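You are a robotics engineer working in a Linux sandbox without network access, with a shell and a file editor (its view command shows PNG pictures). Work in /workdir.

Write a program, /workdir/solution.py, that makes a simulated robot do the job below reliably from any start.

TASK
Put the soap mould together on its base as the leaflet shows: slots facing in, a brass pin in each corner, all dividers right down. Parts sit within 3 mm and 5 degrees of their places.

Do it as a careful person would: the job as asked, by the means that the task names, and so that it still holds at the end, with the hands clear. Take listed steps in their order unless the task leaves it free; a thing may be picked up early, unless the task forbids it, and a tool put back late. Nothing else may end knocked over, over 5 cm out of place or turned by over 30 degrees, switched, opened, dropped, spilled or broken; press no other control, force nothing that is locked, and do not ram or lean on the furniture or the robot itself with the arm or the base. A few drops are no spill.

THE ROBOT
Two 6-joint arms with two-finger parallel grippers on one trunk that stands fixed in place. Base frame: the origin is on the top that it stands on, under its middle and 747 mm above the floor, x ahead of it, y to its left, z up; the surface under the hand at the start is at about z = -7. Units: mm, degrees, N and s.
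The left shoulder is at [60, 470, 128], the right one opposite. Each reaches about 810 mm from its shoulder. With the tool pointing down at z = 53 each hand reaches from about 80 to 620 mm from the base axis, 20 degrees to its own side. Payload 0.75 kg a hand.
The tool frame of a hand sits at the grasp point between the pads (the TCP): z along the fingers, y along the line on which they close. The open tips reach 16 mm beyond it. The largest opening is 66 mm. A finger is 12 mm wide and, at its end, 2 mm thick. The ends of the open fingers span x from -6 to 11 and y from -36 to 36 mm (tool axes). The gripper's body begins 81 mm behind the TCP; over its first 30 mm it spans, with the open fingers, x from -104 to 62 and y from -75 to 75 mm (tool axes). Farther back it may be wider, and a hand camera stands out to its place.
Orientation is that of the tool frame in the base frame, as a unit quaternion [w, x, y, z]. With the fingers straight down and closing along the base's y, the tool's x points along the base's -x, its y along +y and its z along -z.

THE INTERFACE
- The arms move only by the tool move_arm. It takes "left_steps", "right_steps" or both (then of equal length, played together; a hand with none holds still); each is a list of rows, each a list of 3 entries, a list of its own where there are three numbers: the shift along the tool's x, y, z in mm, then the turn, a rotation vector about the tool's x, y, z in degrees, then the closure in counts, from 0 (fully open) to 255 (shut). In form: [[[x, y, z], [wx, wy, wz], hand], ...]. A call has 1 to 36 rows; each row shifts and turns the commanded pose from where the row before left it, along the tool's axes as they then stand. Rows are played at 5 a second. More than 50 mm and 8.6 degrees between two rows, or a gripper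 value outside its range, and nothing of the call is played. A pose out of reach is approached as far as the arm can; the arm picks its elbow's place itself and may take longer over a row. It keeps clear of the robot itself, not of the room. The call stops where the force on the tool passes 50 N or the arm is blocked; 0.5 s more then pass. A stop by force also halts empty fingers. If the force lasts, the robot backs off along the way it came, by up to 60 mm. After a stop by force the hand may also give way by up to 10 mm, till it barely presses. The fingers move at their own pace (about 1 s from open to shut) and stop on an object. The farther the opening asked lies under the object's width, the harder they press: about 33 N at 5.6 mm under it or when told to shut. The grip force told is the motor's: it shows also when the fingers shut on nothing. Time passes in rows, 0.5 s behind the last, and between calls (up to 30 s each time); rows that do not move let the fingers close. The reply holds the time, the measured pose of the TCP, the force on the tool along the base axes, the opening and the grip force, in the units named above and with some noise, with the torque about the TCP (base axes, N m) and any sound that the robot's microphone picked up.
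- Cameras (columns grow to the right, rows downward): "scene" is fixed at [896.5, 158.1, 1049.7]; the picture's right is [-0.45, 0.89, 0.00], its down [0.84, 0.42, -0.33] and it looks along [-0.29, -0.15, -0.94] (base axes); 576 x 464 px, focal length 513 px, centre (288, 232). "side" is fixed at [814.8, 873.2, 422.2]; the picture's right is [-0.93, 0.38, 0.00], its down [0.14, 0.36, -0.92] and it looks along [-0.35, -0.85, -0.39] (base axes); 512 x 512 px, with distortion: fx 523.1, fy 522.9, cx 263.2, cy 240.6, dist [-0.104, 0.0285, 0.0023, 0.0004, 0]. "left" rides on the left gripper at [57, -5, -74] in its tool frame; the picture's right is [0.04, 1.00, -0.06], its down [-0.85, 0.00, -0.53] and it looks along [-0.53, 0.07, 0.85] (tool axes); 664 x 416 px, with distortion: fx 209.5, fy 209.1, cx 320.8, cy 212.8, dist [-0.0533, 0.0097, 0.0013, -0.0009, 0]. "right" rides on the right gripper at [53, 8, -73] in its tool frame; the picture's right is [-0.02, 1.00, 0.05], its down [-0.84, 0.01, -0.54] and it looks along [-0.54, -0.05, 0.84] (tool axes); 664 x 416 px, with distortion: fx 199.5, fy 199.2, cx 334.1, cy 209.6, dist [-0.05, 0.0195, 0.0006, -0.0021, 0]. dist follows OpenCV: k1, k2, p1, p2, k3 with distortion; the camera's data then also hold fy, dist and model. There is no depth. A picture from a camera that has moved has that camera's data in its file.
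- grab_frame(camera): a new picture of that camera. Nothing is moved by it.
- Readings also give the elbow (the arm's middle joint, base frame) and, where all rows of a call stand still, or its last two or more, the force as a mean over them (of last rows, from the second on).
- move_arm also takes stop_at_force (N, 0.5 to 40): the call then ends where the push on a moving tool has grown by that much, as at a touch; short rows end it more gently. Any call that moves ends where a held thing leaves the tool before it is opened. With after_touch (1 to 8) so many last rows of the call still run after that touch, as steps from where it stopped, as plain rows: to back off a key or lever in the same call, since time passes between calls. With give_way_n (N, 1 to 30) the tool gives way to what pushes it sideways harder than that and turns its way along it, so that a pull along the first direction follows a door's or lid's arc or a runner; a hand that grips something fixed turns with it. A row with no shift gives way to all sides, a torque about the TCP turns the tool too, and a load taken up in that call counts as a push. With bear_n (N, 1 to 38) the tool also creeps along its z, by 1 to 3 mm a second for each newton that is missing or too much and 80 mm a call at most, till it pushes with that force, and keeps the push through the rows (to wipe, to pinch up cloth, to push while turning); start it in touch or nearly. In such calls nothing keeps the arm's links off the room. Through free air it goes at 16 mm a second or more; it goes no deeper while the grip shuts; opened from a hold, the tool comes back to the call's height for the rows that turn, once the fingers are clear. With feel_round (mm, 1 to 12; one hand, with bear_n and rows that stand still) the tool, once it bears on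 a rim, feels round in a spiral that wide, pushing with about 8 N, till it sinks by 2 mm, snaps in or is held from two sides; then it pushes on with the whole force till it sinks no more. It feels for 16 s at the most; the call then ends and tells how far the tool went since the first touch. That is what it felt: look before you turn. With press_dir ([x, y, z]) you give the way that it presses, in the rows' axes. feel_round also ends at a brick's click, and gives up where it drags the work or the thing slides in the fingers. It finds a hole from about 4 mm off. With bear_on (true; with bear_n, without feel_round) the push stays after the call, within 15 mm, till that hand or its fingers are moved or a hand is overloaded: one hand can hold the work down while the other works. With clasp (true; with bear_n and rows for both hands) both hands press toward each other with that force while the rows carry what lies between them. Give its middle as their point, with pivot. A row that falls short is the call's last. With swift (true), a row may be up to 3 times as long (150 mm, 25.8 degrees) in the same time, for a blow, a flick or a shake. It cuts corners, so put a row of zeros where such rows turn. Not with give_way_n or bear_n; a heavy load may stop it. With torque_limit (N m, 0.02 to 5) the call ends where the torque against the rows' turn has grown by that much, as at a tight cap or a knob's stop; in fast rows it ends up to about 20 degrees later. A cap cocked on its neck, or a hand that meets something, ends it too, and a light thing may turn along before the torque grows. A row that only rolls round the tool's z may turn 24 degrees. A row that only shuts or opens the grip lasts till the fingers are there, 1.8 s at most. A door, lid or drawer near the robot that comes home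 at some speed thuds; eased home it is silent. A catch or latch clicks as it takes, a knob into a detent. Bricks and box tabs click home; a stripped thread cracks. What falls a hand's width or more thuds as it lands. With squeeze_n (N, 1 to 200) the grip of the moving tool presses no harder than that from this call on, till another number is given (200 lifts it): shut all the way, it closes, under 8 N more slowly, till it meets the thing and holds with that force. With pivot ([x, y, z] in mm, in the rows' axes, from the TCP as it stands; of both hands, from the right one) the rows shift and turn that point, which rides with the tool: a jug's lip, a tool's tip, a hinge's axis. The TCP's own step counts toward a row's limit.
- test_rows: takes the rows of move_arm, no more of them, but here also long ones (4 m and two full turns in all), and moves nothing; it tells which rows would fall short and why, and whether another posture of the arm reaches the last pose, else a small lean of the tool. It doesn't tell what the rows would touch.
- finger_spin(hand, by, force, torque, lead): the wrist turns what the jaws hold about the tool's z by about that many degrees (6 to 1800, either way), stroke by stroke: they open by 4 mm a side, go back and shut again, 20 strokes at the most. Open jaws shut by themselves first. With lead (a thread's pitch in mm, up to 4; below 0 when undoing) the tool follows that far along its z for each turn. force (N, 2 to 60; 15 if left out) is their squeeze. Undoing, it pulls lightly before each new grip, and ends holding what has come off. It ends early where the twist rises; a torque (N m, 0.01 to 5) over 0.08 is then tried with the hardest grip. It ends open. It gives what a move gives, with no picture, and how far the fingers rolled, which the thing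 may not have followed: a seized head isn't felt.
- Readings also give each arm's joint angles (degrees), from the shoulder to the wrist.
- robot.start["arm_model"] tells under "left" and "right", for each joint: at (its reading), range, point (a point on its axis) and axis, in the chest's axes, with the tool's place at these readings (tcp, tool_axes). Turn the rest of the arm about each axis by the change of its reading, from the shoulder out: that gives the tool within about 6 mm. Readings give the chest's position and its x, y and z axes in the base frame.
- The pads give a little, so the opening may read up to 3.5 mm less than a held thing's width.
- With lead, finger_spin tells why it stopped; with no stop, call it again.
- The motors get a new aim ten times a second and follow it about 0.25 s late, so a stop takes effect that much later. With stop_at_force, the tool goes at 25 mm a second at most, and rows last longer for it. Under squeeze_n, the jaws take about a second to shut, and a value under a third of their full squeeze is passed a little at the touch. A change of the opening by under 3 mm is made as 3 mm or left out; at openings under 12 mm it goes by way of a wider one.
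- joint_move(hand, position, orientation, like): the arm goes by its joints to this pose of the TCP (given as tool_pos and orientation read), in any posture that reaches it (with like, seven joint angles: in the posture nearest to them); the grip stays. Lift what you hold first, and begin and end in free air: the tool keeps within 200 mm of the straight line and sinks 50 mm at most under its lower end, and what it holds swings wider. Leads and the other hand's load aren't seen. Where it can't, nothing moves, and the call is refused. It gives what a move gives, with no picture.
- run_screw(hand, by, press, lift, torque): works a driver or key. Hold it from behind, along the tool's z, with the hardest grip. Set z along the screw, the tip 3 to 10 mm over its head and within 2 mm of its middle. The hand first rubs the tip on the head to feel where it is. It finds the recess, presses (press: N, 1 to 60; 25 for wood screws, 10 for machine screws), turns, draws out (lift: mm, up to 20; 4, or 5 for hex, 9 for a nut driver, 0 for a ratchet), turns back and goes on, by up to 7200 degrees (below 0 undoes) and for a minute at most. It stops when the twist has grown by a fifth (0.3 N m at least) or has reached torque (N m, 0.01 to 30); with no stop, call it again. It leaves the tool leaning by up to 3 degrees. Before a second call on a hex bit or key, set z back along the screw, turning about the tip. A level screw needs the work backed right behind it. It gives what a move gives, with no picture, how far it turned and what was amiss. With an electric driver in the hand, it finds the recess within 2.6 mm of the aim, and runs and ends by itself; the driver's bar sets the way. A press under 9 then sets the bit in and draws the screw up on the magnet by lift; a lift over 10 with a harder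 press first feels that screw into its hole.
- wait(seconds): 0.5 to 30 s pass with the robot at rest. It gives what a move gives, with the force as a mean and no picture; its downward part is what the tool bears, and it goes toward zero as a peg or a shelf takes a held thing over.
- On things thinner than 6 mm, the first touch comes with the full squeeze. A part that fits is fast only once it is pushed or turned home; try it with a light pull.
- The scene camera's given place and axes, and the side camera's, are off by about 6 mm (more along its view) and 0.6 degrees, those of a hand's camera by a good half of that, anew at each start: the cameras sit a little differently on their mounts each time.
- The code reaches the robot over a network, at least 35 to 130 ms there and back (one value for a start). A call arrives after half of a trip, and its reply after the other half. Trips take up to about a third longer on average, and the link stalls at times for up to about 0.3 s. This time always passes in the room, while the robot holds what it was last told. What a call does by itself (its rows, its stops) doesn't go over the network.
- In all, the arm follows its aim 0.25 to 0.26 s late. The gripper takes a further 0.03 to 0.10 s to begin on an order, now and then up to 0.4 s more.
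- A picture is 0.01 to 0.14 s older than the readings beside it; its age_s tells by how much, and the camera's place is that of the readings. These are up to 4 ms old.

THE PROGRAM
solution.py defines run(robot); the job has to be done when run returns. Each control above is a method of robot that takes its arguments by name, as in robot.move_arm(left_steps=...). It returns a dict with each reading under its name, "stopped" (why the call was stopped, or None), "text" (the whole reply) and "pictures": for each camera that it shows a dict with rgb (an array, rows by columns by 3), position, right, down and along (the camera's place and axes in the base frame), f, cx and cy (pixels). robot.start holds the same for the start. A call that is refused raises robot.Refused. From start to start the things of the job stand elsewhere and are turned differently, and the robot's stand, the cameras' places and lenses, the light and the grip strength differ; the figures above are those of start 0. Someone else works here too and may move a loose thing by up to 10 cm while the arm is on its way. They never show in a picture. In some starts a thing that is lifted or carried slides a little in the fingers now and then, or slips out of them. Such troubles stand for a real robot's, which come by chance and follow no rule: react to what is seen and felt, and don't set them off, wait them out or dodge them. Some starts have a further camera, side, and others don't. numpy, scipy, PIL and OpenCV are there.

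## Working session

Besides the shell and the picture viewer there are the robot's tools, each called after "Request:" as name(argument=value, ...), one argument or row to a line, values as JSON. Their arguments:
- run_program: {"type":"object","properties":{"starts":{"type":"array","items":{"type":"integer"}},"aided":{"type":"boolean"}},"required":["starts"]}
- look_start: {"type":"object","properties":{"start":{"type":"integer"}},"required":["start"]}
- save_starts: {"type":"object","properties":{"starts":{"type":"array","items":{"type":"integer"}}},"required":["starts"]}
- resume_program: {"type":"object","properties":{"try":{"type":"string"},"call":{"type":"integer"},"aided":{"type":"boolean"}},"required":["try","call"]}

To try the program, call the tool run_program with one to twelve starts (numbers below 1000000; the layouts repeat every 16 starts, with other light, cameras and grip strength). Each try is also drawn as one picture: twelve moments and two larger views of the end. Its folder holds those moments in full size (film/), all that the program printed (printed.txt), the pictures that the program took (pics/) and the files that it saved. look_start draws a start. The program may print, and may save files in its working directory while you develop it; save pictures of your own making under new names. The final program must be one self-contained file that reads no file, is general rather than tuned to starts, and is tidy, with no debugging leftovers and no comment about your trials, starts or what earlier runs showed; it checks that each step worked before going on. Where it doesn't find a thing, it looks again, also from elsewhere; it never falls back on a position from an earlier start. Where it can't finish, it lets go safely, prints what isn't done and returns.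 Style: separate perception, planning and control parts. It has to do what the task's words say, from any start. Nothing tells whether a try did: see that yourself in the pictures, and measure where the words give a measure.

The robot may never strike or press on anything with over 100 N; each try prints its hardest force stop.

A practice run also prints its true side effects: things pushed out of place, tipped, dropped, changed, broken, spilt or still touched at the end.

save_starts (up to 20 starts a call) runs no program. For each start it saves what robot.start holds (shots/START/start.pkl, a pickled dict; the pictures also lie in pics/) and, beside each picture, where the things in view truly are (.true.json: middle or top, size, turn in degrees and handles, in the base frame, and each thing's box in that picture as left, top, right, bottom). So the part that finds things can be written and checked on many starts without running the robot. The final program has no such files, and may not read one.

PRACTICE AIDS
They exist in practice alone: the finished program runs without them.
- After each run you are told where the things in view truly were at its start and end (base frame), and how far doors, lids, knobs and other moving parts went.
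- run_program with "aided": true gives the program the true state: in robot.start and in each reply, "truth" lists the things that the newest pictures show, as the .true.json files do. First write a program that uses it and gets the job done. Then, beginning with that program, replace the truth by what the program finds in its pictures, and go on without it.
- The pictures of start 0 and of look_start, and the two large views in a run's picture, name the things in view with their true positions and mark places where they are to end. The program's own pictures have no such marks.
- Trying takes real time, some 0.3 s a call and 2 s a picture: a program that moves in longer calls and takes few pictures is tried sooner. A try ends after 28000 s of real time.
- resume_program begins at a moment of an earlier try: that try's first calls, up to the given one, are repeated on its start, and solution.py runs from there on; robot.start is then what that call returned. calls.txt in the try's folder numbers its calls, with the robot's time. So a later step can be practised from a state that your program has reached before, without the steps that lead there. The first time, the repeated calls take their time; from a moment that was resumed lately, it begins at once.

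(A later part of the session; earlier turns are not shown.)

```bash
cd /workdir; cat src/e_finding.py
```

```text
# ======================================================================================================
# Perception: finding things of unknown place
# ======================================================================================================

WORKSPACE = np.array([(60.0, -760.0), (860.0, 760.0)])
TONE_SPREAD = {WOOD: (0.35, 0.25, 0.35), WHITE: (0.35, 0.22, 0.22), BLUE: (0.55, 0.35, 0.3)}


@dataclass
class Posture:
    """How a kind of thing may rest: its poses over a level spot, and the plain face that then shows."""

    kind: str
    poses: np.ndarray
    face: np.ndarray
    material: int

    def probes(self):
        """Points just inside the face's edges, points just outside, and the edge that each is on."""
        inside, outside = [], []
        for a, b, c in zip(self.face, np.roll(self.face, -1, 0), np.roll(self.face, -2, 0)):
            count = int(np.clip(length(b - a) / 14, 2, 12))
            points = a + np.outer(np.arange(count) + 0.5, b - a) / count
            points = points[np.abs(points[:, 0]) > (26 if self.kind == CROSS_DIVIDER else -1)]
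            inside.append(points + unit(c - b) * min(4, length(c - b) / 2))
            outside.append(points - unit(c - b) * 4)
        return np.vstack(inside + outside), np.repeat(np.arange(4), [len(points) for points in inside])


def postures(kind, scale):
    """The usual posture of a kind first, then the one it falls into."""
    def rectangle(x, y, z):
        return np.array([(-x, -y, z), (x, -y, z), (x, y, z), (-x, y, z)]) * scale

    both_ways = turn('z', [0, 180])
    if kind in THICKNESS:
        x, y, z, material = {BASE: (112.5, 65.5, LINER_TOP, WHITE), WALL_BOARD: (135, 115, 0, BLUE),
                             PIN_BOARD: (125, 95, 0, BLUE)}[kind]
        poses = shift(z=THICKNESS[kind] * scale) @ both_ways[:1 + (kind == PIN_BOARD)]
        return [Posture(kind, poses, rectangle(x, y, z + THICKNESS[kind]), material)]
    x, y, z = SLABS[kind]
    material = WOOD if kind in WALLS else WHITE
    flat = shift(z=y * scale) @ both_ways @ turn('x', 90) @ shift(z=-z / 2 * scale)
    return [Posture(kind, both_ways[:1], rectangle(x, y, z), material),
            Posture(kind, flat, rectangle(x, z / 2, 2 * y), material)]


class Scan:
    """A picture together with what the known bodies hide and explain in it."""

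    def __init__(self, view, bodies):
        self.view = view
        grid = np.mgrid[1:view.size[1]:3, 1:view.size[0]:3][::-1].transpose(1, 2, 0)
        depth, _, material, _ = cast(bodies, view.eye, view.rays(grid.reshape(-1, 2)))
        self.depth, material = (cv2.resize(np.float32(a).reshape(grid.shape[:2]), view.size.tolist(),
                                           interpolation=cv2.INTER_NEAREST) for a in (depth.clip(0, 9e3), material))
        table, wood, pin = (cv2.dilate(np.uint8(material == m), np.ones((7, 7))) > 0 for m in (TABLE, WOOD, BRASS))
        table_tone = palette_in(view, bodies)[TABLE, 0, 2]
        background = np.select([wood, table], [table_tone - 0.25, table_tone], max(table_tone, -0.25))
        self.yellow = np.float32((background - view.tone[..., 2]) * ~pin)

    def at(self, image, points):
        """An image's values at these points, and what this picture's word counts for there."""
        pixels, distance = self.view.project(points), length(points - self.view.eye)
        shown = self.view.sees(pixels) & (lookup(self.depth, pixels) > distance - 6)
        return lookup(image, pixels), shown * np.minimum(1, 1.3 * self.view.focal[0] / distance) ** 2


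def looks_like(tones, material):
    return np.exp(-((((tones - tone(PALETTE[material, 0])) / TONE_SPREAD[material]) ** 2).sum(-1) / 4) ** 2)


def face_merit(scans, posture, spots):
    """For each spot, how much the pictures look like the face's colour within an edge all round."""
    probes, edge = posture.probes()
    points = apply(spots, probes)
    total, seen = np.zeros((2, len(spots), len(edge)))
    for scan in scans:
        (inside, outside), (weight, _) = (np.split(a, 2, 1) for a in scan.at(scan.view.tone, points))
        step = length(inside - outside) if posture.material != WHITE else (inside - outside)[..., 0]
        total += weight * looks_like(inside, posture.material) * np.clip(step / 0.25, 0, 1) ** 2
        seen += weight
    merit = total / np.maximum(seen, 0.15)
    weakest = np.minimum(merit[:, edge == 0].mean(1), merit[:, edge == 2].mean(1))
    overall = total.sum(1) / np.maximum(seen, 0.15).sum(1)
    return (overall + weakest) / 2 if posture.kind in SLABS else overall


def face_edges(scan, posture, level):
    """The straight edges, laid on a level, that have the face's colour on their left."""
    ends = scan.view.on_level(scan.view.segments, level).reshape(-1, 2, 3)
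    ends = ends[((ends[..., :2] > WORKSPACE[0]) & (ends[..., :2] < WORKSPACE[1])).all((1, 2))]
    ends = np.vstack([ends, ends[:, ::-1]])
    tones, weight = scan.at(scan.view.tone, ends.mean(1) + 2.5 * np.cross(UP, unit(ends[:, 1] - ends[:, 0])))
    worth = looks_like(tones, posture.material) * np.sqrt(weight) * np.minimum(length(ends[:, 1] - ends[:, 0]), 50)
    return ends[np.argsort(-worth)[:min(100, np.sum(worth > 8))]]


def face_spots(scans, posture, level, count):
    """The likeliest spots for a face, grown from the straight edges in the pictures."""
    rng = np.random.default_rng(0)
    ends = np.vstack([face_edges(scan, posture, level + posture.face[0, 2]) for scan in scans])
    x, y, _ = (ends[:, 1] - ends[:, 0]).T
    spots = []
    for k in range(1 if posture.kind in SLABS else 2):
        for share in (0, 0.5, 1):
            anchor = posture.face[k] + share * (posture.face[k + 1] - posture.face[k])
            spots.append(move(ends[:, 0] + share * (ends[:, 1] - ends[:, 0]))
                         @ turn('z', np.degrees(np.arctan2(y, x)) - 90 * k) @ move(-anchor))
    spots = np.concatenate(spots)
    if not len(spots):
        return []
    spots = spots[distinct(spots, face_merit(scans, posture, spots), 5 * count + 10, 8)]
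    for spread in ((30, 2, 1.5), (12, 3, 1.5), (5, 1.2, 0.8), (2, 0.6, 0.4)):
        x, y, yaw = (rng.normal(size=(50, 3)) * spread * (rng.random((50, 3)) < 0.6) * (np.arange(50) > 0)[:, None]).T
        trials = spots[:, None] @ shift(x, y) @ turn('z', yaw)
        merit = face_merit(scans, posture, trials.reshape(-1, 4, 4)).reshape(len(spots), -1)
        spots = trials[np.arange(len(spots)), merit.argmax(1)]
    return [(merit[k].max(), spots[k]) for k in distinct(spots, merit.max(1), count, 12)]


def distinct(spots, merit, count, gap):
    """The indices of the best spots that do not lie on one another."""
    merit, chosen = merit.copy(), []
    while len(chosen) < count and merit.max() >= 0:
        chosen.append(merit.argmax())
        relative = inverse(spots[chosen[-1]]) @ spots
        near = (np.abs(relative[:, :2, 3]) < (4 * gap, gap)).all(1)
        merit[near & (np.abs(wrap(heading(relative), 180)) < gap)] = -1
    return chosen


def rough_scale(views, table):
    """The size of the parts, going by the base's white liner."""
    scales, scans = np.arange(0.9, 1.11, 0.025), [Scan(view, []) for view in views]
    merits = [sum(merit for merit, _ in face_spots(scans, postures(BASE, k)[0], table, 1)) for k in scales]
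    return scales[np.argmax(merits)]


def leaflet_pose(scan, table):
    """The likeliest pose for the leaflet and its merit, going by the two rows of four drawings on it."""
    rng = np.random.default_rng(0)
    x, y = combinations(np.arange(4) * 100 - 157, (65, 198))
    inked, blank = [(-25, 0), (25, 0), (0, -16), (0, 14)], [(-28, -44), (0, -50), (28, -50), (-22, 50)]
    probes = np.c_[x, y][:, None] + (inked + blank)
    probes = apply(turn('x', LEAFLET_SLOPE), np.c_[probes.reshape(-1, 2), np.zeros(64)])
    ink = cv2.blur(cv2.morphologyEx(scan.view.tone[..., 0], cv2.MORPH_OPEN, np.ones((5, 5))), (5, 5))

    def drawn(poses):
        light, weight = (a.reshape(-1, 8, 2, 4) for a in scan.at(ink, apply(poses, probes)))
        darker = np.median(light[:, :, 1], (1, 2))[:, None, None, None] - light
        likely = np.stack([np.clip(darker[:, :, 0] / 0.25, 0, 1), np.exp(-(darker[:, :, 1] / 0.15) ** 2)], 2)
        return np.where(weight > 0, likely, 0.55).mean(3).prod(2).mean(1)

    x, y, yaw = combinations(np.arange(100, 500, 10), np.arange(-550, 550, 16), np.arange(30, 150, 6))
    trials = shift(x, y, table) @ turn('z', yaw)
    for spread in (8, 4, 2, 0):
        merit = in_batches(drawn, trials, 2000)
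        best = trials[np.argsort(-merit)[:40]]
        x, y, yaw = rng.normal(size=(3, 2000)) * spread
        trials = np.repeat(best, 50, 0) @ shift(x, y) @ turn('z', yaw / 3)
    return merit.max(), best[0]


def pin_poses(scans, world, count):
    """The likeliest poses for pins: a yellow blob in all pictures, with a yellow streak from it."""
    grid = np.stack(np.meshgrid(*(np.arange(a, b, 4.0) for a, b in WORKSPACE.T), [0.0], indexing='ij'), -1)[:, :, 0]
    levels = world.table + world.scale * np.array([9, 21, 33, 45, 57, 69, 78, 87])
    total, seen = np.zeros((2, len(levels)) + grid.shape[:2], np.float32)
    for scan, (k, level) in itertools.product(scans, enumerate(levels)):
        yellow, weight = scan.at(scan.yellow, grid + level * UP)
        core = cv2.morphologyEx(yellow.clip(0), cv2.MORPH_OPEN, np.ones((3, 3)))
        blob = cv2.blur(cv2.morphologyEx(core, cv2.MORPH_TOPHAT, np.ones((9, 9))), (3, 3))
        total[k] += weight * np.tanh(blob / 0.35) ** 2
        seen[k] += weight
    merit, poses = total / (seen + 0.4), []
    for _ in range(count):
        k, i, j = np.unravel_index(merit.argmax(), merit.shape)
        merit[max(k - 2, 0):k + 3, max(i - 4, 0):i + 5, max(j - 4, 0):j + 5] = 0
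        poses.append(pin_near(scans, world, grid[i, j] + levels[k] * UP))
    return poses


def pin_near(scans, world, head):
    """The merit and the pose of the likeliest pin with its head near a point."""
    rng = np.random.default_rng(0)
    heads, axes = np.tile(head, (600, 1)), unit(rng.normal(size=(600, 3)))
    behind = np.array([-4, 0, 4, 14, 22, 30, 38, 46, 56]) * world.scale
    across = np.where(behind < 5, [[-14], [-5], [5], [14]], [[-7], [-0.5], [0.5], [7]]) * world.scale
    for spread in (4.0, 3.0, 3.0, 2.0, 1.0, 0.5):
        line = heads[:, None] - behind[:, None] * axes[:, None]
        total, seen = np.zeros((2,) + line.shape[:2])
        for scan in scans:
            side = unit(np.cross(axes, heads - scan.view.eye))
            yellow, weight = scan.at(scan.yellow, line[:, None] + across[..., None] * side[:, None, None])
            ridge = yellow[:, 1:3].min(1) - np.maximum(yellow[:, ::3].max(1), -0.4 * (behind > 5))
            total += weight[:, 1:3].min(1) * np.tanh(np.maximum(ridge, 0) / 0.3) ** 2
            seen += weight[:, 1:3].min(1)
        merit = ((total + 0.08) / (seen + 0.3)).mean(1) * (line[:, -1, 2] > world.table - 2)
        best = np.repeat(np.argsort(-merit * (heads[:, 2] > world.table + 5))[:15], 20)
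        jitter = rng.normal(size=(2, 300, 3)) * spread * (np.arange(300) > 0)[:, None]
        heads, axes = heads[best] + jitter[0], unit(axes[best] + jitter[1] / 35)
    return merit.max(), move(heads[0]) @ align(UP, axes[0]) @ shift(z=-HEAD_MIDDLE * world.scale)


def exposure(view, points, bodies):
    """The share of these points that a camera has in free sight."""
    depth = cast(bodies, view.eye, unit(points - view.eye))[0]
    return np.mean(view.sees(view.project(points)) & (depth > length(points - view.eye) - 4))


def best_views(views, bodies, body, count):
    """The views that show most of a body."""
    points = apply(body.pose, body.shape.edge_points[0][::12])
    sizes = [exposure(view, points, bodies) * view.focal[0] / length(body.centre - view.eye) for view in views]
    return [views[k] for k in np.argsort(sizes)[::-1][:count] if sizes[k] > 0.05]


def edge_support(outlines, body):
    """A body's edge points in its own frame, and how well the pictures show each."""
    points = np.vstack([o.points[o.of(body)] for o in outlines] + [np.zeros((0, 3))])
    return apply(inverse(body.pose), points), np.concatenate([o.support()[o.of(body)] for o in outlines] + [[]])


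def evidence(outlines, body):
    """How well the pictures bear out a body's edges, from 0 to 1; its weakest stretch counts extra."""
    points, support = edge_support(outlines, body)
    if len(support) < 8:
        return 0.0
    stretches = np.array_split(support[np.argsort(points[:, 2 if body.kind == PIN else 0])], 5)
    return 0.6 * support.mean() + 0.4 * min(stretch.mean() for stretch in stretches)


def standing(outlines, wall):
    """The evidence that a wall's top is still there, which is full where little of it is in sight."""
    points, support = edge_support(outlines, wall)
    return np.r_[support[points[:, 2] > 35], np.ones(15)].mean()


def relocate(draw, freedom, jumps, needed=0.0):
    """Fits a body anew from each of several starts, and leaves it where the evidence is clearly best."""
    body = freedom.node
    home = best = body.local
    most = max(evidence(draw(), body) + 0.1, needed)
    for jump in jumps:
        freedom.restart(home @ freedom.offset @ from_twist(jump) @ inverse(freedom.offset))
        search(draw(), freedom)
        outlines = draw()
        refine(outlines, [freedom])
        merit = evidence(outlines, body) * min(1, sum(map(len, outlines)) / 40)
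        if merit > most:
            best, most = body.local, merit
    freedom.restart(best)


def leaning(body, spread):
    """The freedom of an upright pin, which stands in a hole and can only lean; None for anything else."""
    if body.kind == PIN and angle_between(body.pose[:3, 2], UP) < 10:
        return Freedom(body, (0.5, 0.5, 0.4, spread, spread, 0.01), body.pose)
    return None


def examine(views, bodies, body, freedom=None, doubt=0):
    """Fits a body to the pictures and gives the evidence for it, as if `doubt` more edge points spoke against it."""
    views, bodies = best_views(views, bodies, body, 5), bodies + [body]
    tilt = 0.1 if body.kind in THICKNESS else 5
    spread = (4, 4, 1.5, tilt, tilt if body.kind == PIN else tilt / 5, 2)
    freedom = freedom or leaning(body, 2.5) or Freedom(body, spread)
    for widths in ((3, 2), (1.5, 1.0, 0.8)):
        outlines = [Outline(view, bodies, [body], spacing=2.5) for view in views]
        refine(outlines, [freedom], widths)
    return evidence(outlines, body) / (1 + doubt / max(sum(map(len, outlines)), 1))


def slot_side(views, bodies, wall):
    """How much more the wall's +y side shows dark slots than its other side does."""
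    scale = wall.shape.high[2] / WALL_TOP
    x, k = combinations(SLOTS if wall.kind == LONG_WALL else [0], range(5))
    spots = np.c_[x, np.array([(8.3, 16), (8.3, 24), (8.3, 32), (8.3, 38), (6.2, 46.3)])[k]] * scale
    total, seen = np.zeros((2, 2))
    for view, (side, sign) in itertools.product(views, enumerate((1, -1))):
        points = apply(wall.pose, spots * (1, sign, 1) + np.outer((-9, 9, -1.5, 0, 1.5), (1, 0, 0))[:, None])
        pixels, sight = view.project(points), (points - view.eye).reshape(-1, 3)
        free = (cast(bodies, view.eye, unit(sight))[0] > length(sight) - 0.3).reshape(5, -1)
        weight = (free & view.sees(pixels)).all(0) * np.minimum(length(pixels[1] - pixels[0]) / 18, 1) ** 2
        light = lookup(view.tone, pixels)[..., 0]
        total[side] += weight @ np.tanh((light[:2].min(0) - light[2:].min(0)) / 0.25).clip(0)
        seen[side] += weight.sum()
    return -np.diff((total + 0.3) / (seen + 1))[0]


def plausible(body, world):
    """Whether a body rests on something, and not where another one or the table is known to be."""
    points = apply(body.pose, body.shape.edge_points[0][::5])
    lowest = points[:, 2].min() - world.table
    below, rests = points[(points[:, 2] < points[:, 2].min() + 5) | (body.kind == PIN)] - 7 * UP, lowest < 9
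    points[:, 2] = np.maximum(points[:, 2], world.table + 6.5)
    for other in world.bodies:
        gaps, drops = (other.shape.distance(apply(inverse(other.pose), p)) for p in (points, below))
        same_sort = (other.kind in THICKNESS) == (body.kind in THICKNESS)
        if np.mean(gaps < -4) > (0.5 if body.kind == PIN else 0.1) or (same_sort and np.mean(gaps < 2.5) > 0.3):
            return False
        rests |= drops.min() < 2.5
    return rests and lowest > -7 and (body.kind in THICKNESS or world.outside(body.centre) < 130)


def find_stand(kind, view, world):
    """Adds the base or a board to the world, where a picture shows its plain face best."""
    posture = postures(kind, world.scale)[0]
    for merit, spot in face_spots([Scan(view, world.bodies)], posture, world.table, 12):
        rivals = [Node(kind, pose, world.shapes[kind]) for pose in spot @ posture.poses if merit > 0.12]
        scores = {body: examine([view], world.bodies, body) for body in rivals if plausible(body, world)}
        if scores and max(scores.values()) > 0.25:
            world.add(kind, max(scores, key=scores.get).pose)
            return


def guesses(kind, scans, world, thorough):
    """Poses in which the pictures seem to show a part of a kind, each with its merit."""
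    if kind == PIN:
        holes = [*world.pin_holes] + [seat.pose for seat in world.free_seats(PIN) if seat.tries]
        return [(1, pose) for pose in holes] + pin_poses(scans, world, 14)
    levels = 0, THICKNESS[PIN_BOARD], THICKNESS[BASE] + LINER_TOP
    return [(merit, spot @ pose) for posture in postures(kind, world.scale)[:1 + thorough] for level in levels
            for merit, spot in face_spots(scans, posture, world.table + level * world.scale, 12)
            for pose in posture.poses]


def find(kinds, views, world, thorough=True):
    """Adds the missing parts of these kinds to the world, the most evident first.

    Only a thorough search takes in parts that have fallen over or are poorly seen.
    """
    if not any(map(world.missing, kinds)):
        return
    scans = [Scan(view, world.bodies) for view in views]
    rivals = [Node(kind, pose, world.shapes[kind]) for kind in filter(world.missing, kinds)
              for merit, pose in guesses(kind, scans, world, thorough) if merit > 0.12]
    assess = partial(examine, views, world.bodies, doubt=6 if PIN in kinds else 45)
    scores = {body: assess(body) for body in rivals if plausible(body, world)}
    for body in sorted(scores, key=scores.get, reverse=True):
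        needed = (0.33 if body.kind in WALLS else 0.42) if thorough else 0.55
        if world.missing(body.kind) and scores[body] > needed - 0.1 and plausible(body, world):
            x, flip = combinations((0, -12, 12, -24, 24)[:5 if body.kind in SLABS else 1],
                                   (0, 180)[:2 if body.kind in WALLS else 1])
            nearby = [Node(body.kind, pose, body.shape) for pose in body.pose @ shift(x) @ turn('z', flip)]
            scores |= {each: assess(each) * plausible(each, world) for each in nearby}
            body = max(nearby, key=scores.get)
            if scores[body] > needed:
                backward = body.kind in WALLS and slot_side(views, world.bodies + [body], body) < 0
                world.add(body.kind, body.pose @ turn('z', 180 * backward))
```

```bash
cd /workdir; cat src/f_world2.py src/h_control2.py
```

```text
ARM_SPREAD = np.array([1.8, 1.8, 1.8, 0.4, 0.4, 0.4])
GRIP_SPREAD = np.array([1.5, 0.4, 1.5, 1.0, 2.5, 0.7])
WRENCHED = np.array([1.0, 1.5, 1.0, 6.0, 0.5, 8.0])
PLAY = np.array([0.6, 0.4, 0.15, 0.7, 0.08, 0.2])
SLIP_SPREAD = np.array([4.0, 0.4, 4.0, 1.0, 5.0, 0.7])
SHOVES = np.array([(x, y, 0, 0, 0, 0) for x in range(-80, 81, 40) for y in range(-80, 81, 40)])


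def on_table(body, shift_spread, turn_spread, tilt_spread=0.01):
    """The freedom of a thing that rests on something level."""
    rise_spread = 0.01 + 0.4 * tilt_spread
    return Freedom(body, (shift_spread, shift_spread, rise_spread, tilt_spread, tilt_spread, turn_spread),
                   move(body.centre))


def at_rest(part, spread):
    return leaning(part, spread) or on_table(part, spread, spread * (2 if part.kind == PIN else 0.7), spread / 2)


def in_grip(arm, factor=1.0):
    return Freedom(arm.load, GRIP_SPREAD * factor, arm.tool.pose @ move(PAD))


def slips(part, lengthwise):
    """Twists by which a held part may have turned between the pads, or lie farther along them than was thought."""
    turned = np.outer([0, 10, -10, 20, -20, 32, -32, 45, -45, 60, -60, 78, -78], [0, 0, 0, 0, 1, 0])
    slid = np.outer([14, -14, 28, -28, 45, -45], np.r_[part.local[:3, 0], 0, 0, 0])
    return np.vstack([turned, slid]) if lengthwise and part.kind != PIN else turned


def in_place(seat):
    """The play that a part has about its seat."""
    part = seat.occupant
    freedom = Freedom(part, PLAY, part.pose)
    twist = to_twist(seat.relative(part))
    freedom.restart(part.local @ inverse(seat.relative(part)))
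    freedom.set(twist.clip(-2 * PLAY, 2 * PLAY))
    return freedom


def in_seat(part):
    """The freedom of a part deep in its seat. Of a pin or divider mainly the top shows, but it is kept upright."""
    if part.kind in WALLS:
        return Freedom(part, (1, 0.7, 1.5, 1, 1.5, 0.7))
    top, axis = move(apply(part.pose, 0.9 * part.shape.high * UP)), part.pose[:3, 2 if part.kind == PIN else 1]
    part.pose = top @ align(axis, UP if part.kind == PIN else unit(axis * (1, 1, 0))) @ inverse(top) @ part.pose
    spread = (1, 1, 1.5, 0.1, 0.1, 0.1) if part.kind == PIN else (1, 0.7, 1.5, 0.15, 1.5, 0.7)
    return Freedom(part, spread, top @ frame(part.pose[:3, :3]))


Sighting = namedtuple('Sighting', 'subject anchors outlines')


class Eyes:
    """Takes pictures and brings the world's model into line with them."""

    def __init__(self, robot, world, arms):
        self.robot, self.world, self.arms = robot, world, arms
        self.overhead = Node('camera', camera_pose(robot.start['pictures']['scene']))

    def forget(self):
        """Drops all that has been made out so far."""
        self.world.table, self.world.bodies = USUAL_TABLE, []
        self.overhead.pose = camera_pose(self.robot.start['pictures']['scene'])
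        for arm in self.arms:
            arm.calibrate(np.zeros(6), arm.given_mount)

    def picture(self, camera):
        return self.robot.grab_frame(camera=camera)['pictures'][camera]

    def scene(self):
        return View(self.picture('scene'), self.overhead)

    def of(self, arm):
        return HandView(self.picture(arm.side), arm)

    def outlines(self, views, wanted):
        return [Outline(view, self.world.bodies + [arm.tool for arm in self.arms if arm is not view.arm], wanted, 3)
                for view in views]

    def watch(self, arms, anchors, subject, others=(), arrived=False):
        """Places the hands by the anchors and fits the freedoms; gives the evidence for subject and anchors."""
        def fit():
            for widths in ((2.5, 1.8), (1.2, 0.9, 0.7)):
                drawn = self.outlines(views, anchors + [body])
                refine(drawn, [subject, *roots, *others], widths)
            return drawn

        body, believed, views = subject.node, subject.node.local, [self.of(arm) for arm in arms]
        roots = [Freedom(arm.root, ARM_SPREAD * (1 if arrived else 0.4), arm.tool.pose) for arm in arms]
        if arrived:
            for outline, root in zip(self.outlines(views, anchors), roots):
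                search([outline], root, 16)
                refine([outline], [root], (2, 1.5))
        search(self.outlines(views, [body]), subject, 20)
        outlines = fit()
        held = body.parent in [arm.tool for arm in self.arms]
        if held and (body.kind != PIN or len(arms) > 1) and evidence(outlines, body) < 0.42:
            slip = Freedom(body, SLIP_SPREAD, body.parent.pose @ move(PAD))
            jumps = slips(body, arrived and len(arms) > 1)
            relocate(lambda: self.outlines(views, [body]), slip, jumps, 0.65 - 0.1 * len(arms))
            subject.restart(body.local)
            outlines = fit()
        if held and len(arms) == 1 and evidence(outlines, body) < 0.2:
            body.local = believed
        anchored = [o.support()[np.isin(o.owner, [o.bodies.index(body) for body in anchors])] for o in outlines]
        return Sighting(evidence(outlines, body), np.concatenate(anchored + [[0]]).mean(), outlines)

    def register(self, view):
        """Places one picture's camera by the known things in it."""
        camera = Freedom(view.camera, ARM_SPREAD)
        refine([Outline(view, self.world.bodies, self.world.stands + self.world.of_kind(*SLABS))], [camera],
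               (3, 2, 1.5, 1))

    def find_leaflet(self, view):
        merit, pose = leaflet_pose(Scan(view, [arm.tool for arm in self.arms if arm is not view.arm]), self.world.table)
        if merit > 0.6:
            self.world.bodies = [body for body in self.world.bodies if body.kind != LEAFLET]
            self.world.add(LEAFLET, pose)

    def find_stands(self, view):
        """Looks for the leaflet, the base and the boards in one picture; tells whether all are known now."""
        world = self.world
        if not world.of_kind(LEAFLET):
            self.find_leaflet(view)
        if not world.of_kind(BASE):
            world.resize(rough_scale([view], world.table))
        for kind in filter(world.missing, (BASE, PIN_BOARD, WALL_BOARD)):
            find_stand(kind, view, world)
        return all(map(world.of_kind, THICKNESS))

    def clarity(self, scene):
        """How well a picture bears out the base and each of the boards."""
        return np.array([evidence(self.outlines([scene], [stand]), stand) for stand in self.world.stands])

    def follow_stands(self, scene):
        """Finds the base and the boards anew; gives those that have been moved."""
        moved = []
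        for stand in self.world.stands:
            before, group = stand.centre, [body for body in self.world.bodies if body.follows(stand)]
            draw = partial(self.outlines, [scene], group)
            if evidence(draw(), stand) < 0.7:
                relocate(draw, on_table(stand, 18, 5), SHOVES)
            if length(stand.centre - before) > 5:
                stand.alarms = 0
                moved.append(stand)
        return moved

    def inspect(self, views, part, freedom=None):
        """Fits a part to new pictures and gives the evidence for it, which is full if none is near enough to tell."""
        rest = [body for body in self.world.bodies if body is not part]
        close = [view for view in best_views(views, rest, part, 5) if length(view.eye - part.centre) < 450]
        return examine(views, rest, part, freedom) if close else 1.0

    def review(self, views):
        """Checks the known parts against new pictures, forgets those that are gone and looks for what is missing."""
        seated = self.world.mould[1:]
        unfastened = seated if all(part.kind in WALLS for part in seated) else []
        for part in self.world.of_kind(*SEATS):
            if part.parent is None:
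                gone = self.inspect(views, part) < 0.3
            else:
                gone = part in unfastened and self.inspect(views, part, in_seat(part)) < 0.26
            if gone:
                self.world.bodies.remove(part)
        self.find_missing(views)
        for part in self.world.mould[1:]:
            part.ride_on(self.world.base)

    def find_missing(self, views):
        for thorough, kinds in itertools.product((False, True), (WALLS, DIVIDERS)):
            find(kinds, views, self.world, thorough)
        find([PIN], views, self.world)

# Half the length of what has to fit between two guides, and how far the part is slid to and fro to get it in.
CLOSE_FIT = {SHORT_WALL: (65.6, 2.1, 1.3), LONG_DIVIDER: (116.2, 0.5, 0.5), CROSS_DIVIDER: (69.4, 0.8, 0.8)}
# Heights over the seat, and how far outward a wall keeps there to pass the liner and the other walls.
OUTWARD = {LONG_WALL: ((1, 3), (0.5, 1.6)), SHORT_WALL: ((1, 3, 10, 17), (0.5, 1.6, 1.6, 4))}
FEELING = np.array([(0, 0), (0, 0), (0, 1.4), (0, -1.4), (0, 0), (1.4, 0), (-1.4, 0), (1.6, 1.6),
                    (0, 0), (-1.6, -1.6), (-1.6, 1.6), (1.6, -1.6)])
ROCKING = np.array([(0, 0), (0, -1), (1, 0), (0, 1), (-1, 0), (0, -1), (0, 1), (0, 0)])


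def rocking_push(force, axes):
    """Forces that bear down while they sway to all sides, and end in a light push."""
    forces = np.c_[ROCKING * (1.5 + force / 5), [-force] * (len(ROCKING) - 1) + [-3]]
    return np.repeat(forces, 2, 0) @ axes[:3, :3].T


class Insertion:
    """Takes one held part into its seat: lined up by sight, and lowered by feel."""

    def __init__(self, arm, seat, watch):
        self.arm, self.seat, self.watch = arm, seat, watch
        self.part, self.height = arm.load, ENTRY[seat.kind] * seat.world.scale
        self.bias, self.lead = np.zeros(2), np.zeros(2)
        self.held = self.square = self.part.local
        self.arrival = self.tool(shift(0, -8 * (seat.kind == SHORT_WALL), self.height + 14))

    @property
    def level(self):
        return self.seat.relative(self.part)[2, 3]

    def goal(self, offset):
        """The part's pose at an offset from its seat. Near the mouth it goes by the guides."""
        middle = self.seat.mating_pose() if offset[2, 3] > self.height - 15 else self.seat.pose
        outward = np.interp(offset[2, 3], *OUTWARD[self.seat.kind]) if self.seat.kind in WALLS else 0
        return middle @ shift(y=-outward) @ offset

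    def tool(self, offset):
        return self.goal(offset) @ inverse(self.part.local)

    def stray(self, offset):
        """Where the two ends of the part's foot are, seen from where they should be."""
        feet = self.seat.ends * (1, 0, 0)
        return apply(inverse(self.goal(offset)) @ self.part.pose, feet) - feet

    def is_at(self, offset, tolerance):
        return length(self.stray(offset) * (1, 1, 0.35)).max() < tolerance

    def steady(self):
        """Takes back half of a pin's seeming lean toward a pad. It shows badly, so that errors in it would add up."""
        pad = inverse(self.square) @ move(PAD)
        change = to_twist(move(-PAD) @ self.part.local @ pad)
        self.part.local = move(PAD) @ from_twist(change * (1, 0.5, 1, 0.5, 1, 0.5)) @ inverse(pad)

    def look(self, arrived=False):
        self.arm.check_load()
        if arrived:
            self.square = self.part.local
        elif self.seat.kind == PIN:
            self.steady()
        self.watch(in_seat(self.part) if self.level < self.height / 3 else in_grip(self.arm, 1.3), arrived)

    def line_up(self, offset):
        self.bias = np.zeros(2)
        for _ in range(4):
            if angle_between(self.held[:3, 2], self.part.local[:3, 2]) > 12:
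                raise Trouble(f'the {self.part.kind} has turned in the fingers')
            for _ in range(4):
                if not self.is_at(offset, 0.8):
                    self.arm.slide(self.tool(offset), 6)
            self.look()
            if self.is_at(offset, 1.2):
                return
        if not self.is_at(offset, 4):
            raise Trouble(f'the {self.part.kind} cannot be lined up')

    def step(self, offset, pace=2.5):
        """A short move that may end in touch, aimed off by how the last ones strayed."""
        self.arm.slide(self.tool(shift(*self.bias) @ offset), pace, False)
        self.bias = 0.7 * self.bias - 0.55 * self.stray(offset).mean(0)[:2].clip(-2, 2)

    def lower(self, aside, bottom, patience):
        """Goes down in short steps; tells whether the part kept up to within so many mm."""
        for level in np.linspace(self.level, bottom, max(0, int((self.level - bottom) / 6)) + 2)[1:]:
            self.step(shift(*aside, level), 4)
            if self.level > level + patience:
                return False
        return True

    def enter(self, aside, end):
        """One try at getting the part into its seat, a close fit with one end first; tells whether it is in."""
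        x, y = aside + self.lead
        if self.seat.kind in CLOSE_FIT:
            half, back, forth = CLOSE_FIT[self.seat.kind]
            tilt = turn('y', end * np.degrees(3.2 / half))
            back, x = x / 2 - back * end, x / 2 + forth * end
            self.line_up(shift(back, y, self.height + 7) @ tilt)
            self.step(shift(back, y, self.height) @ tilt)
            for _ in range(2):
                if not self.is_at(shift(x, y, self.height) @ tilt, 1.0):
                    self.step(shift(x, y, self.height) @ tilt)
        else:
            self.line_up(shift(x, y, self.height + 4))
        self.step(shift(x, y, self.height - 4))
        self.lead = (self.lead - 0.6 * self.stray(shift(*aside, self.level)).mean(0)[:2]).clip(-2, 2)
        depth = max(self.height - 13, -2)
        if not self.lower(aside / 2, depth, 5) and depth > 0:
            return False
        self.look()
        beside, above, _ = self.seat.misfit(self.part)
        return beside < 7 and above < max(depth + 6.5, 12)

    def astray(self):
        """How far the worse end of a divider is to one side of its slot, and which end that is."""
        ends = self.stray(shift(z=self.level))[:, 1] * (self.seat.kind in DIVIDERS)
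        return max(zip(ends, (-1, 1)), key=lambda end: abs(end[0]))

    def ease(self, count):
        """Draws a caught part up a little. A divider is also swept across, for an end beside its slot to find it."""
        offset = shift(z=self.level + 7 + count)
        if self.seat.kind in DIVIDERS:
            aside, end = self.astray()
            sweep = (2 + count) * (-np.sign(aside) if count % 2 or abs(aside) > 2 else (-1) ** (count // 2))
            offset = offset @ shift(y=sweep) @ turn('z', 25 * sweep * end / SLABS[self.seat.kind][0])
        self.arm.slide(self.tool(offset), 3, False)
        self.bias = np.zeros(2)
        self.step(shift(z=self.level))
        self.look()

    def work_down(self):
        """Lowers an entered part, easing it wherever it catches; tells whether it got near the bottom.

        A divider that catches may be wedging the walls apart, so at first it is rather entered anew.
        """
        near, divider = 9 if self.seat.kind in WALLS else 6, self.seat.kind in DIVIDERS
        for count, aside in enumerate(FEELING[:1 if divider and self.seat.tries < 3 else 7] * (not divider)):
            if count:
                self.ease(count)
            if self.level > max(self.height - 3, near):
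                return False
            if self.lower(aside, -3, 4.5 + count) or (self.level < near and abs(self.astray()[0]) < 2 + count / 4):
                return True
        return False

    def scrape(self):
        """Slides a wall that stands on the rim or on the liner across into its groove."""
        for force in (3, 4, 5):
            above, inward = self.seat.misfit(self.part).above, self.seat.relative(self.part)[1, 3]
            if above > 2.2:
                push = self.seat.pose[:3, :3] @ (0, force if above - inward > ENTRY[LONG_WALL] else -force, -2)
                self.arm.press(np.outer([0.5, 0.8, 1, 1, 1, 0.4], push))
                self.look()

    def press_home(self):
        """Presses harder and harder; tells whether the part went down."""
        for force in (4, 9, 16):
            self.arm.press(rocking_push(force, self.seat.pose))
            self.look()
            if self.seat.misfit(self.part).above < 1 + force / 16:
                return True
            if self.seat.kind in WALLS:
                self.scrape()
        return self.seat.misfit(self.part).above < (2.5 if self.seat.kind in WALLS else 7)

    def run(self):
        self.look(True)
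        for end in (1, -1, 1, -1):
            aside = FEELING[self.seat.tries % len(FEELING)]
            self.seat.tries += 1
            self.arm.tries += 1
            if self.enter(aside, end) and self.work_down() and self.press_home():
                return
            self.arm.rise(max(self.height + 8 - self.level, 3))
            self.look()
        raise Trouble(f'the {self.part.kind} does not go in')
```

```bash
cd /workdir; cat src/b_models.py; cat dev/show.sh dev/sum.sh dev/at.py dev/ov.py
```

```text
# ======================================================================================================
# Models: the mould's parts at their nominal size, the hand and the arm
# ======================================================================================================

BASE, WALL_BOARD, PIN_BOARD, LEAFLET = 'base', 'wall board', 'pin board', 'leaflet'
LONG_WALL, SHORT_WALL, PIN = 'long wall', 'short wall', 'pin'
LONG_DIVIDER, CROSS_DIVIDER = 'long divider', 'cross divider'
WALLS, DIVIDERS = (LONG_WALL, SHORT_WALL), (LONG_DIVIDER, CROSS_DIVIDER)

# A part's frame lies under its middle, x along it and z up; a wall's slots face +y.
# The frames of the base and the boards lie on the face that the walls stand on.
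THICKNESS = {BASE: 32.7, WALL_BOARD: 12.0, PIN_BOARD: 12.0, LEAFLET: 0.0}
SLOTS = 45.2 * np.array([-1.5, -0.5, 0.5, 1.5])
WALL_TOP, LUG_TOP, LINER_TOP = 46.0, 22.5, 5.0
PIN_NECK, PIN_TOP, HEAD_RADIUS = 57.3, 71.0, 9.1
HEAD_MIDDLE = (PIN_NECK + PIN_TOP) / 2
LEAFLET_SLOPE = 63.0
PIN_STOCK = np.array([(95, y, 0.5) for y in (-75, -25, 25, 75)])
CLIPS = (-100, -55, -10, 35), (-47, 47)

# Half the length, half the thickness and the height of each flat part's top face.
SLABS = {LONG_WALL: (112.7, 8, WALL_TOP), SHORT_WALL: (82, 8, WALL_TOP),
         LONG_DIVIDER: (116.2, 2, 40.7), CROSS_DIVIDER: (69.4, 2, 40.5)}

# The places of the parts on the base, as x, y, z and heading, in the leaflet's order.
SEATS = {
    LONG_WALL: [(0, -74, 0.5, 0), (0, 74, 0.5, 180)],
    SHORT_WALL: [(121, 0, 0.8, 90), (-121, 0, 0.8, -90)],
    PIN: [(x, y, WALL_TOP + 1.7 - PIN_NECK, 0) for x in (-121, 121) for y in (-74, 74)],
    LONG_DIVIDER: [(0, 0, LINER_TOP + 0.5, 0)],
    CROSS_DIVIDER: [(x, 0, LINER_TOP + 1, 90) for x in SLOTS],
}

# How far over its place a part first meets what guides it, and the kind of part that this guide is.
ENTRY = {LONG_WALL: 7.3, SHORT_WALL: LUG_TOP, PIN: 55.0, LONG_DIVIDER: 41.0, CROSS_DIVIDER: 40.5}
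GUIDE = {LONG_WALL: None, SHORT_WALL: LONG_WALL, PIN: SHORT_WALL, LONG_DIVIDER: SHORT_WALL, CROSS_DIVIDER: LONG_WALL}


def hole(x, y, z):
    return cone(x, y, (z - 1, z + 0.05), (3.7, 3.7), HOLE, 12)


def comb(half, slots, y, z, mouth, material):
    """The teeth that remain between upright slots with flared mouths."""
    teeth = []
    for a, b in itertools.pairwise([None, *slots, None]):
        left = [(-half, z[1]), (-half, z[0])] if a is None else [
            (a + 4.5, z[1]), (a + 2.6, z[1] - mouth), (a + 2.6, z[0])]
        right = [(half, z[0]), (half, z[1])] if b is None else [
            (b - 2.6, z[0]), (b - 2.6, z[1] - mouth), (b - 4.5, z[1])]
        teeth.append(prism(left + right, 'y', *y, material))
    return teeth


def wall_solids(body, end, slots, lug):
    solids = [box((-body, body), (-8, 4), (0, WALL_TOP), WOOD)] + comb(body, slots, (4, 8), (0, WALL_TOP), 6, WOOD)
    for k in (1, -1):
        solids += [box((k * body, k * end), (-8, 8), lug, WOOD), hole(k * (end - 8), 0, lug[1])]
    return solids


def base_solids():
    solids = [box((-150, 150), (-100, 100), (2 - THICKNESS[BASE], 0), RED),
              box((-112.5, 112.5), (-65.5, 65.5), (-1, LINER_TOP), WHITE)]
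    for k in (1, -1):
        for axis, foot, half in (('x', 83, 141), ('y', 130, 86)):
            rim = [(k * foot, 0), (k * (foot + 11), 0), (k * (foot + 11), 7.3), (k * (foot + 3), 7.3)]
            solids.append(prism(rim, axis, -half, half, RED))
    return solids + [hole(x, y, 0) for x, y, _, _ in SEATS[PIN]]


def leaflet_solids():
    """An A3 sheet that leans back from its foot edge, which runs along x."""
    depth, height = 297 * np.cos(np.radians(LEAFLET_SLOPE)), 297 * np.sin(np.radians(LEAFLET_SLOPE))
    return [prism([(a * depth, a * height), (a * depth + 3, a * height), (b * depth + 3, b * height),
                   (b * depth, b * height)], 'x', -210, 210, PAPER)
            for a, b in itertools.pairwise(np.linspace(0, 1, 15))]


class PinShape(Shape):
    """A pin. Seen from above, only its cap shows, as its sides then mirror what is behind them."""

    def __init__(self, scale):
        rings = [(0, 1.2), (4, 2.8), (PIN_NECK, 2.8), (PIN_NECK, HEAD_RADIUS), (69.4, HEAD_RADIUS), (PIN_TOP, 7.5)]
        solids = [cone(0, 0, (a, b), (r, s), BRASS) for (a, r), (b, s) in itertools.pairwise(rings) if b > a]
        super().__init__(solids, scale)
        self.cap = Shape(solids[-1:], scale)

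    def seen_from(self, eye):
        return self.cap if angle_between(eye - self.cap.centre, UP) < 39 else self


def make_shapes(scale):
    tab = [(-20, 40.5), (20, 40.5), (20, 54.5), (16, 58.5), (-16, 58.5), (-20, 54.5)]
    solids = {
        BASE: base_solids(),
        WALL_BOARD: [box((-135, 135), (-115, 115), (-10.5, 0), BLUE)],
        PIN_BOARD: [box((-125, 125), (-95, 95), (-10.5, 0), BLUE), box((82, 108), (-90, 90), (0, 28.5), BLUE)]
        + [hole(x, y, 28.5) for x, y, _ in PIN_STOCK]
        + [box((x + 3 * k, x + 8 * k), (y - 6, y + 6), (0, 14), BLUE)
           for x, y, k in itertools.product(*CLIPS, (1, -1))],
        LONG_WALL: wall_solids(112.7, 129, SLOTS, (0, LUG_TOP)),
        SHORT_WALL: wall_solids(65.6, 82, [0], (LUG_TOP + 1, WALL_TOP)),
        LONG_DIVIDER: [box((-116.2, 116.2), (-2, 2), (0, 19.5), WHITE)]
        + comb(116.2, SLOTS, (-2, 2), (19.5, 40.7), 4.3, WHITE),
        CROSS_DIVIDER: [box((k * 2.9, k * 69.4), (-2, 2), (0, 20), WHITE) for k in (1, -1)]
        + [box((-69.4, 69.4), (-2, 2), (20, 40.5), WHITE), prism(tab, 'y', -2, 2, WHITE)],
    }
    shapes = {kind: Shape(pieces, scale) for kind, pieces in solids.items()}
    return {LEAFLET: Shape(leaflet_solids()), PIN: PinShape(scale), **shapes}


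FULL_OPENING = 66.0
FINGERTIP = 14.5
PAD = np.array([3.4, 0.0, 8.5])
POINTING_DOWN = turn('y', 180)

# Balls (x, y, z, radius) that together cover a hand.
SHOULDERS = np.array([(60, 470, 0.2), (60, -470, 0.2)])
HAND_BALLS = np.array([(3.4, 0, 9, 7), (2, 0, -3, 11), (1, 0, -20, 17), (0, 0, -42, 30), (0, 0, -68, 36),
                       (0, 52, -93, 28), (0, -52, -93, 28), (0, 0, -105, 42), (54, 0, -84, 25), (-55, 0, -115, 34),
                       (-92, 0, -112, 28), (0, 0, -145, 44), (0, 0, -195, 44)])


def finger_solids(width, sections):
    """Both fingers, from cross-sections: z, the span in x and the span in y beyond the pad."""
    def ring(side, z, x, y):
        return [(x[i], side * (width / 2 + y[j]), z) for i, j in ((0, 0), (1, 0), (1, 1), (0, 1))]
    return [Solid(ring(side, *a), ring(side, *b), BLACK) for side in (1, -1) for a, b in itertools.pairwise(sections)]


@cache
def fingertip_shape(width):
    """The straight-edged ends of the fingers."""
    return Shape(finger_solids(width, [(FINGERTIP, (-1.5, 8.3), (-0.5, 0.7)), (-40, (-19.6, 19.6), (4, 23.5))]))


def whole_fingers(width):
    return finger_solids(width, [(FINGERTIP, (-1.5, 8.3), (0, 1.5)), (-22, (-14, 16), (2, 16.5)),
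                                 (-36, (-25, 26), (2, 23)), (-50, (-25, 26), (2, 27)), (-81, (-18, 18), (0, 32))])


def palm_solids():
    """The rail, the camera, the bracket across from it and the wrist."""
    rail = [(-20, -75), (20, -75), (33, -40), (33, 40), (20, 75), (-20, 75), (-33, 40), (-33, -40)]
    return [prism(rail, 'z', -106, -81, BLACK),
            prism([(30, -81), (44, -66), (66, -66), (74, -86), (60, -102), (30, -106)], 'y', -20, 20, BLACK),
            prism([(-30, -88), (-104, -93), (-116, -118), (-70, -148), (-30, -140)], 'y', -23, 23, BLACK),
            cone(0, 0, (-225, -100), (42, 42), BLACK, 8)]


@cache
def hand_shape(width):
    return Shape(whole_fingers(width) + palm_solids())


def skin(solids, spacing):
    """Points spread over the faces of convex solids."""
    points = []
    for solid in solids:
        lower, upper = np.split(solid.corners, 2)
        hubs = [np.broadcast_to(ring.mean(0), ring.shape) for ring in (lower, upper)]
        for a, b in itertools.pairwise([hubs[0], lower, upper, hubs[1]]):
            for ring in np.linspace(a, b, int(2 * length(b - a).max() / spacing) + 2):
                points += [np.linspace(p, q, int(2 * length(q - p) / spacing) + 2)
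                           for p, q in zip(ring, np.roll(ring, 1, 0))]
    points = np.vstack([solid.corners for solid in solids] + points)
    return points[np.unique(np.floor(points / spacing), axis=0, return_index=True)[1]]


class Linkage:
    """The kinematics of one arm."""

    UPPER_ARM, FOREARM, HAND, CRANK = 305.9, 300.0, 199.7, 11.3

    def __init__(self, shoulder):
        self.shoulder = np.asarray(shoulder, float)

    def frames(self, joints):
        """The frames behind the six joints; the last is the tool's."""
        q = np.moveaxis(joints, -1, 0)
        links = [move(self.shoulder) @ turn('z', q[0]), turn('y', q[1] + self.CRANK),
                 shift(z=self.UPPER_ARM) @ turn('y', q[2] - self.CRANK), shift(z=self.FOREARM) @ turn('z', q[3]),
                 turn('y', q[4]), turn('z', q[5]) @ shift(z=self.HAND)]
        return list(itertools.accumulate(links, np.matmul))

    def tool(self, joints):
        return self.frames(joints)[-1]

    def jacobian(self, joints):
        """The tool's shift and turn for one degree of each joint."""
        frames = np.array(self.frames(joints))
        axes = frames[np.arange(6), :3, [2, 1, 1, 2, 1, 2]]
        return np.hstack([np.radians(np.cross(axes, frames[-1, :3, 3] - frames[:, :3, 3])), axes]).T

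    def wrist(self, tool):
        """Where the wrist is, seen from the shoulder."""
        return tool[..., :3, 3] - self.HAND * tool[..., :3, 2] - self.shoulder

    def joints(self, tool):
        """The joint angles for a tool pose; out of reach, the arm comes out straight."""
        x, y, z = np.moveaxis(self.wrist(tool), -1, 0)
        a, b = self.UPPER_ARM, self.FOREARM
        swing = np.arctan2(y, x)
        bend = np.arccos(np.clip((x * x + y * y + z * z - a * a - b * b) / (2 * a * b), -1, 1))
        lean = np.arctan2(np.hypot(x, y), z) - np.arctan2(b * np.sin(bend), a + b * np.cos(bend))
        cs, ss, cp, sp = (f(angle)[..., None] for angle in (swing, lean + bend) for f in (np.cos, np.sin))
        outward = cs * tool[..., 0, :3] + ss * tool[..., 1, :3]
        across = cs * tool[..., 1, :3] - ss * tool[..., 0, :3]
        under, along = cp * outward - sp * tool[..., 2, :3], sp * outward + cp * tool[..., 2, :3]
        angles = [swing, lean, bend, np.arctan2(across[..., 2], under[..., 2]),
                  np.arccos(np.clip(along[..., 2], -1, 1)), np.arctan2(along[..., 1], -along[..., 0])]
        return np.degrees(np.stack(angles, -1)) + [0, -self.CRANK, self.CRANK, 0, 0, 0]
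grep -v ' \. aim' /workdir/runs/$1/log.txt | awk -v a=$2 -v b=$3 '($1+0>=a && $1+0<=b)' | sed -e 's/known:.*\(pb([^)]*)\).*lw([^)]*)/known: \1/' | cut -c1-${4:-190}; echo
for d in runs/$1_start*; do echo "== $d H=$(grep -c HAND_OVER $d/log.txt)"; grep -E 'TROUBLE|!!|REPAIR|PUSH_DOWN|failed|PUT_DOWN|SCRAPE|INSERT|Traceback' $d/log.txt | awk '/INSERT/{last=$0; next} {if(last){print last; last=""}; print}' | cut -c1-130; grep END $d/log.txt | cut -c1-260; done
# python at.py RUN:N:x,y,z ... : the 4 closest views of a point, one row each
from t_fall import *
ims=[]
for a in sys.argv[1:]:
    r,n,p=a.split(':'); p=np.array(eval(p),float); views=load_views(f'/workdir/runs/{r}/views{n}.pkl')
    vs=sorted([v for v in views if v.sees(v.project(p))],key=lambda v:length(v.eye-p))[:4]
    row=[]
    for v in vs:
        rad=int(75*v.focal[0]/length(v.eye-p))+1; row.append(cv2.resize(around(v.rgb[...,::-1].astype(np.uint8),v.project(p),rad,1),(340,340),interpolation=cv2.INTER_CUBIC))
    ims+=row+[row[0]*0]*(4-len(row))
sheet(ims,4)
# python dev/ov.py run n n n : stack of overlays
import sys
from PIL import Image
fs=[f'/workdir/runs/{sys.argv[1]}/o{int(n):03d}.jpg' for n in sys.argv[2:]]
ims=[Image.open(f) for f in fs]
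W=max(i.size[0] for i in ims);H=sum(i.size[1] for i in ims)
m=Image.new('RGB',(W,H));y=0
for i in ims: m.paste(i,(0,y));y+=i.size[1]
m.thumbnail((1500,1600));m.save('/workdir/v/a.png')
```

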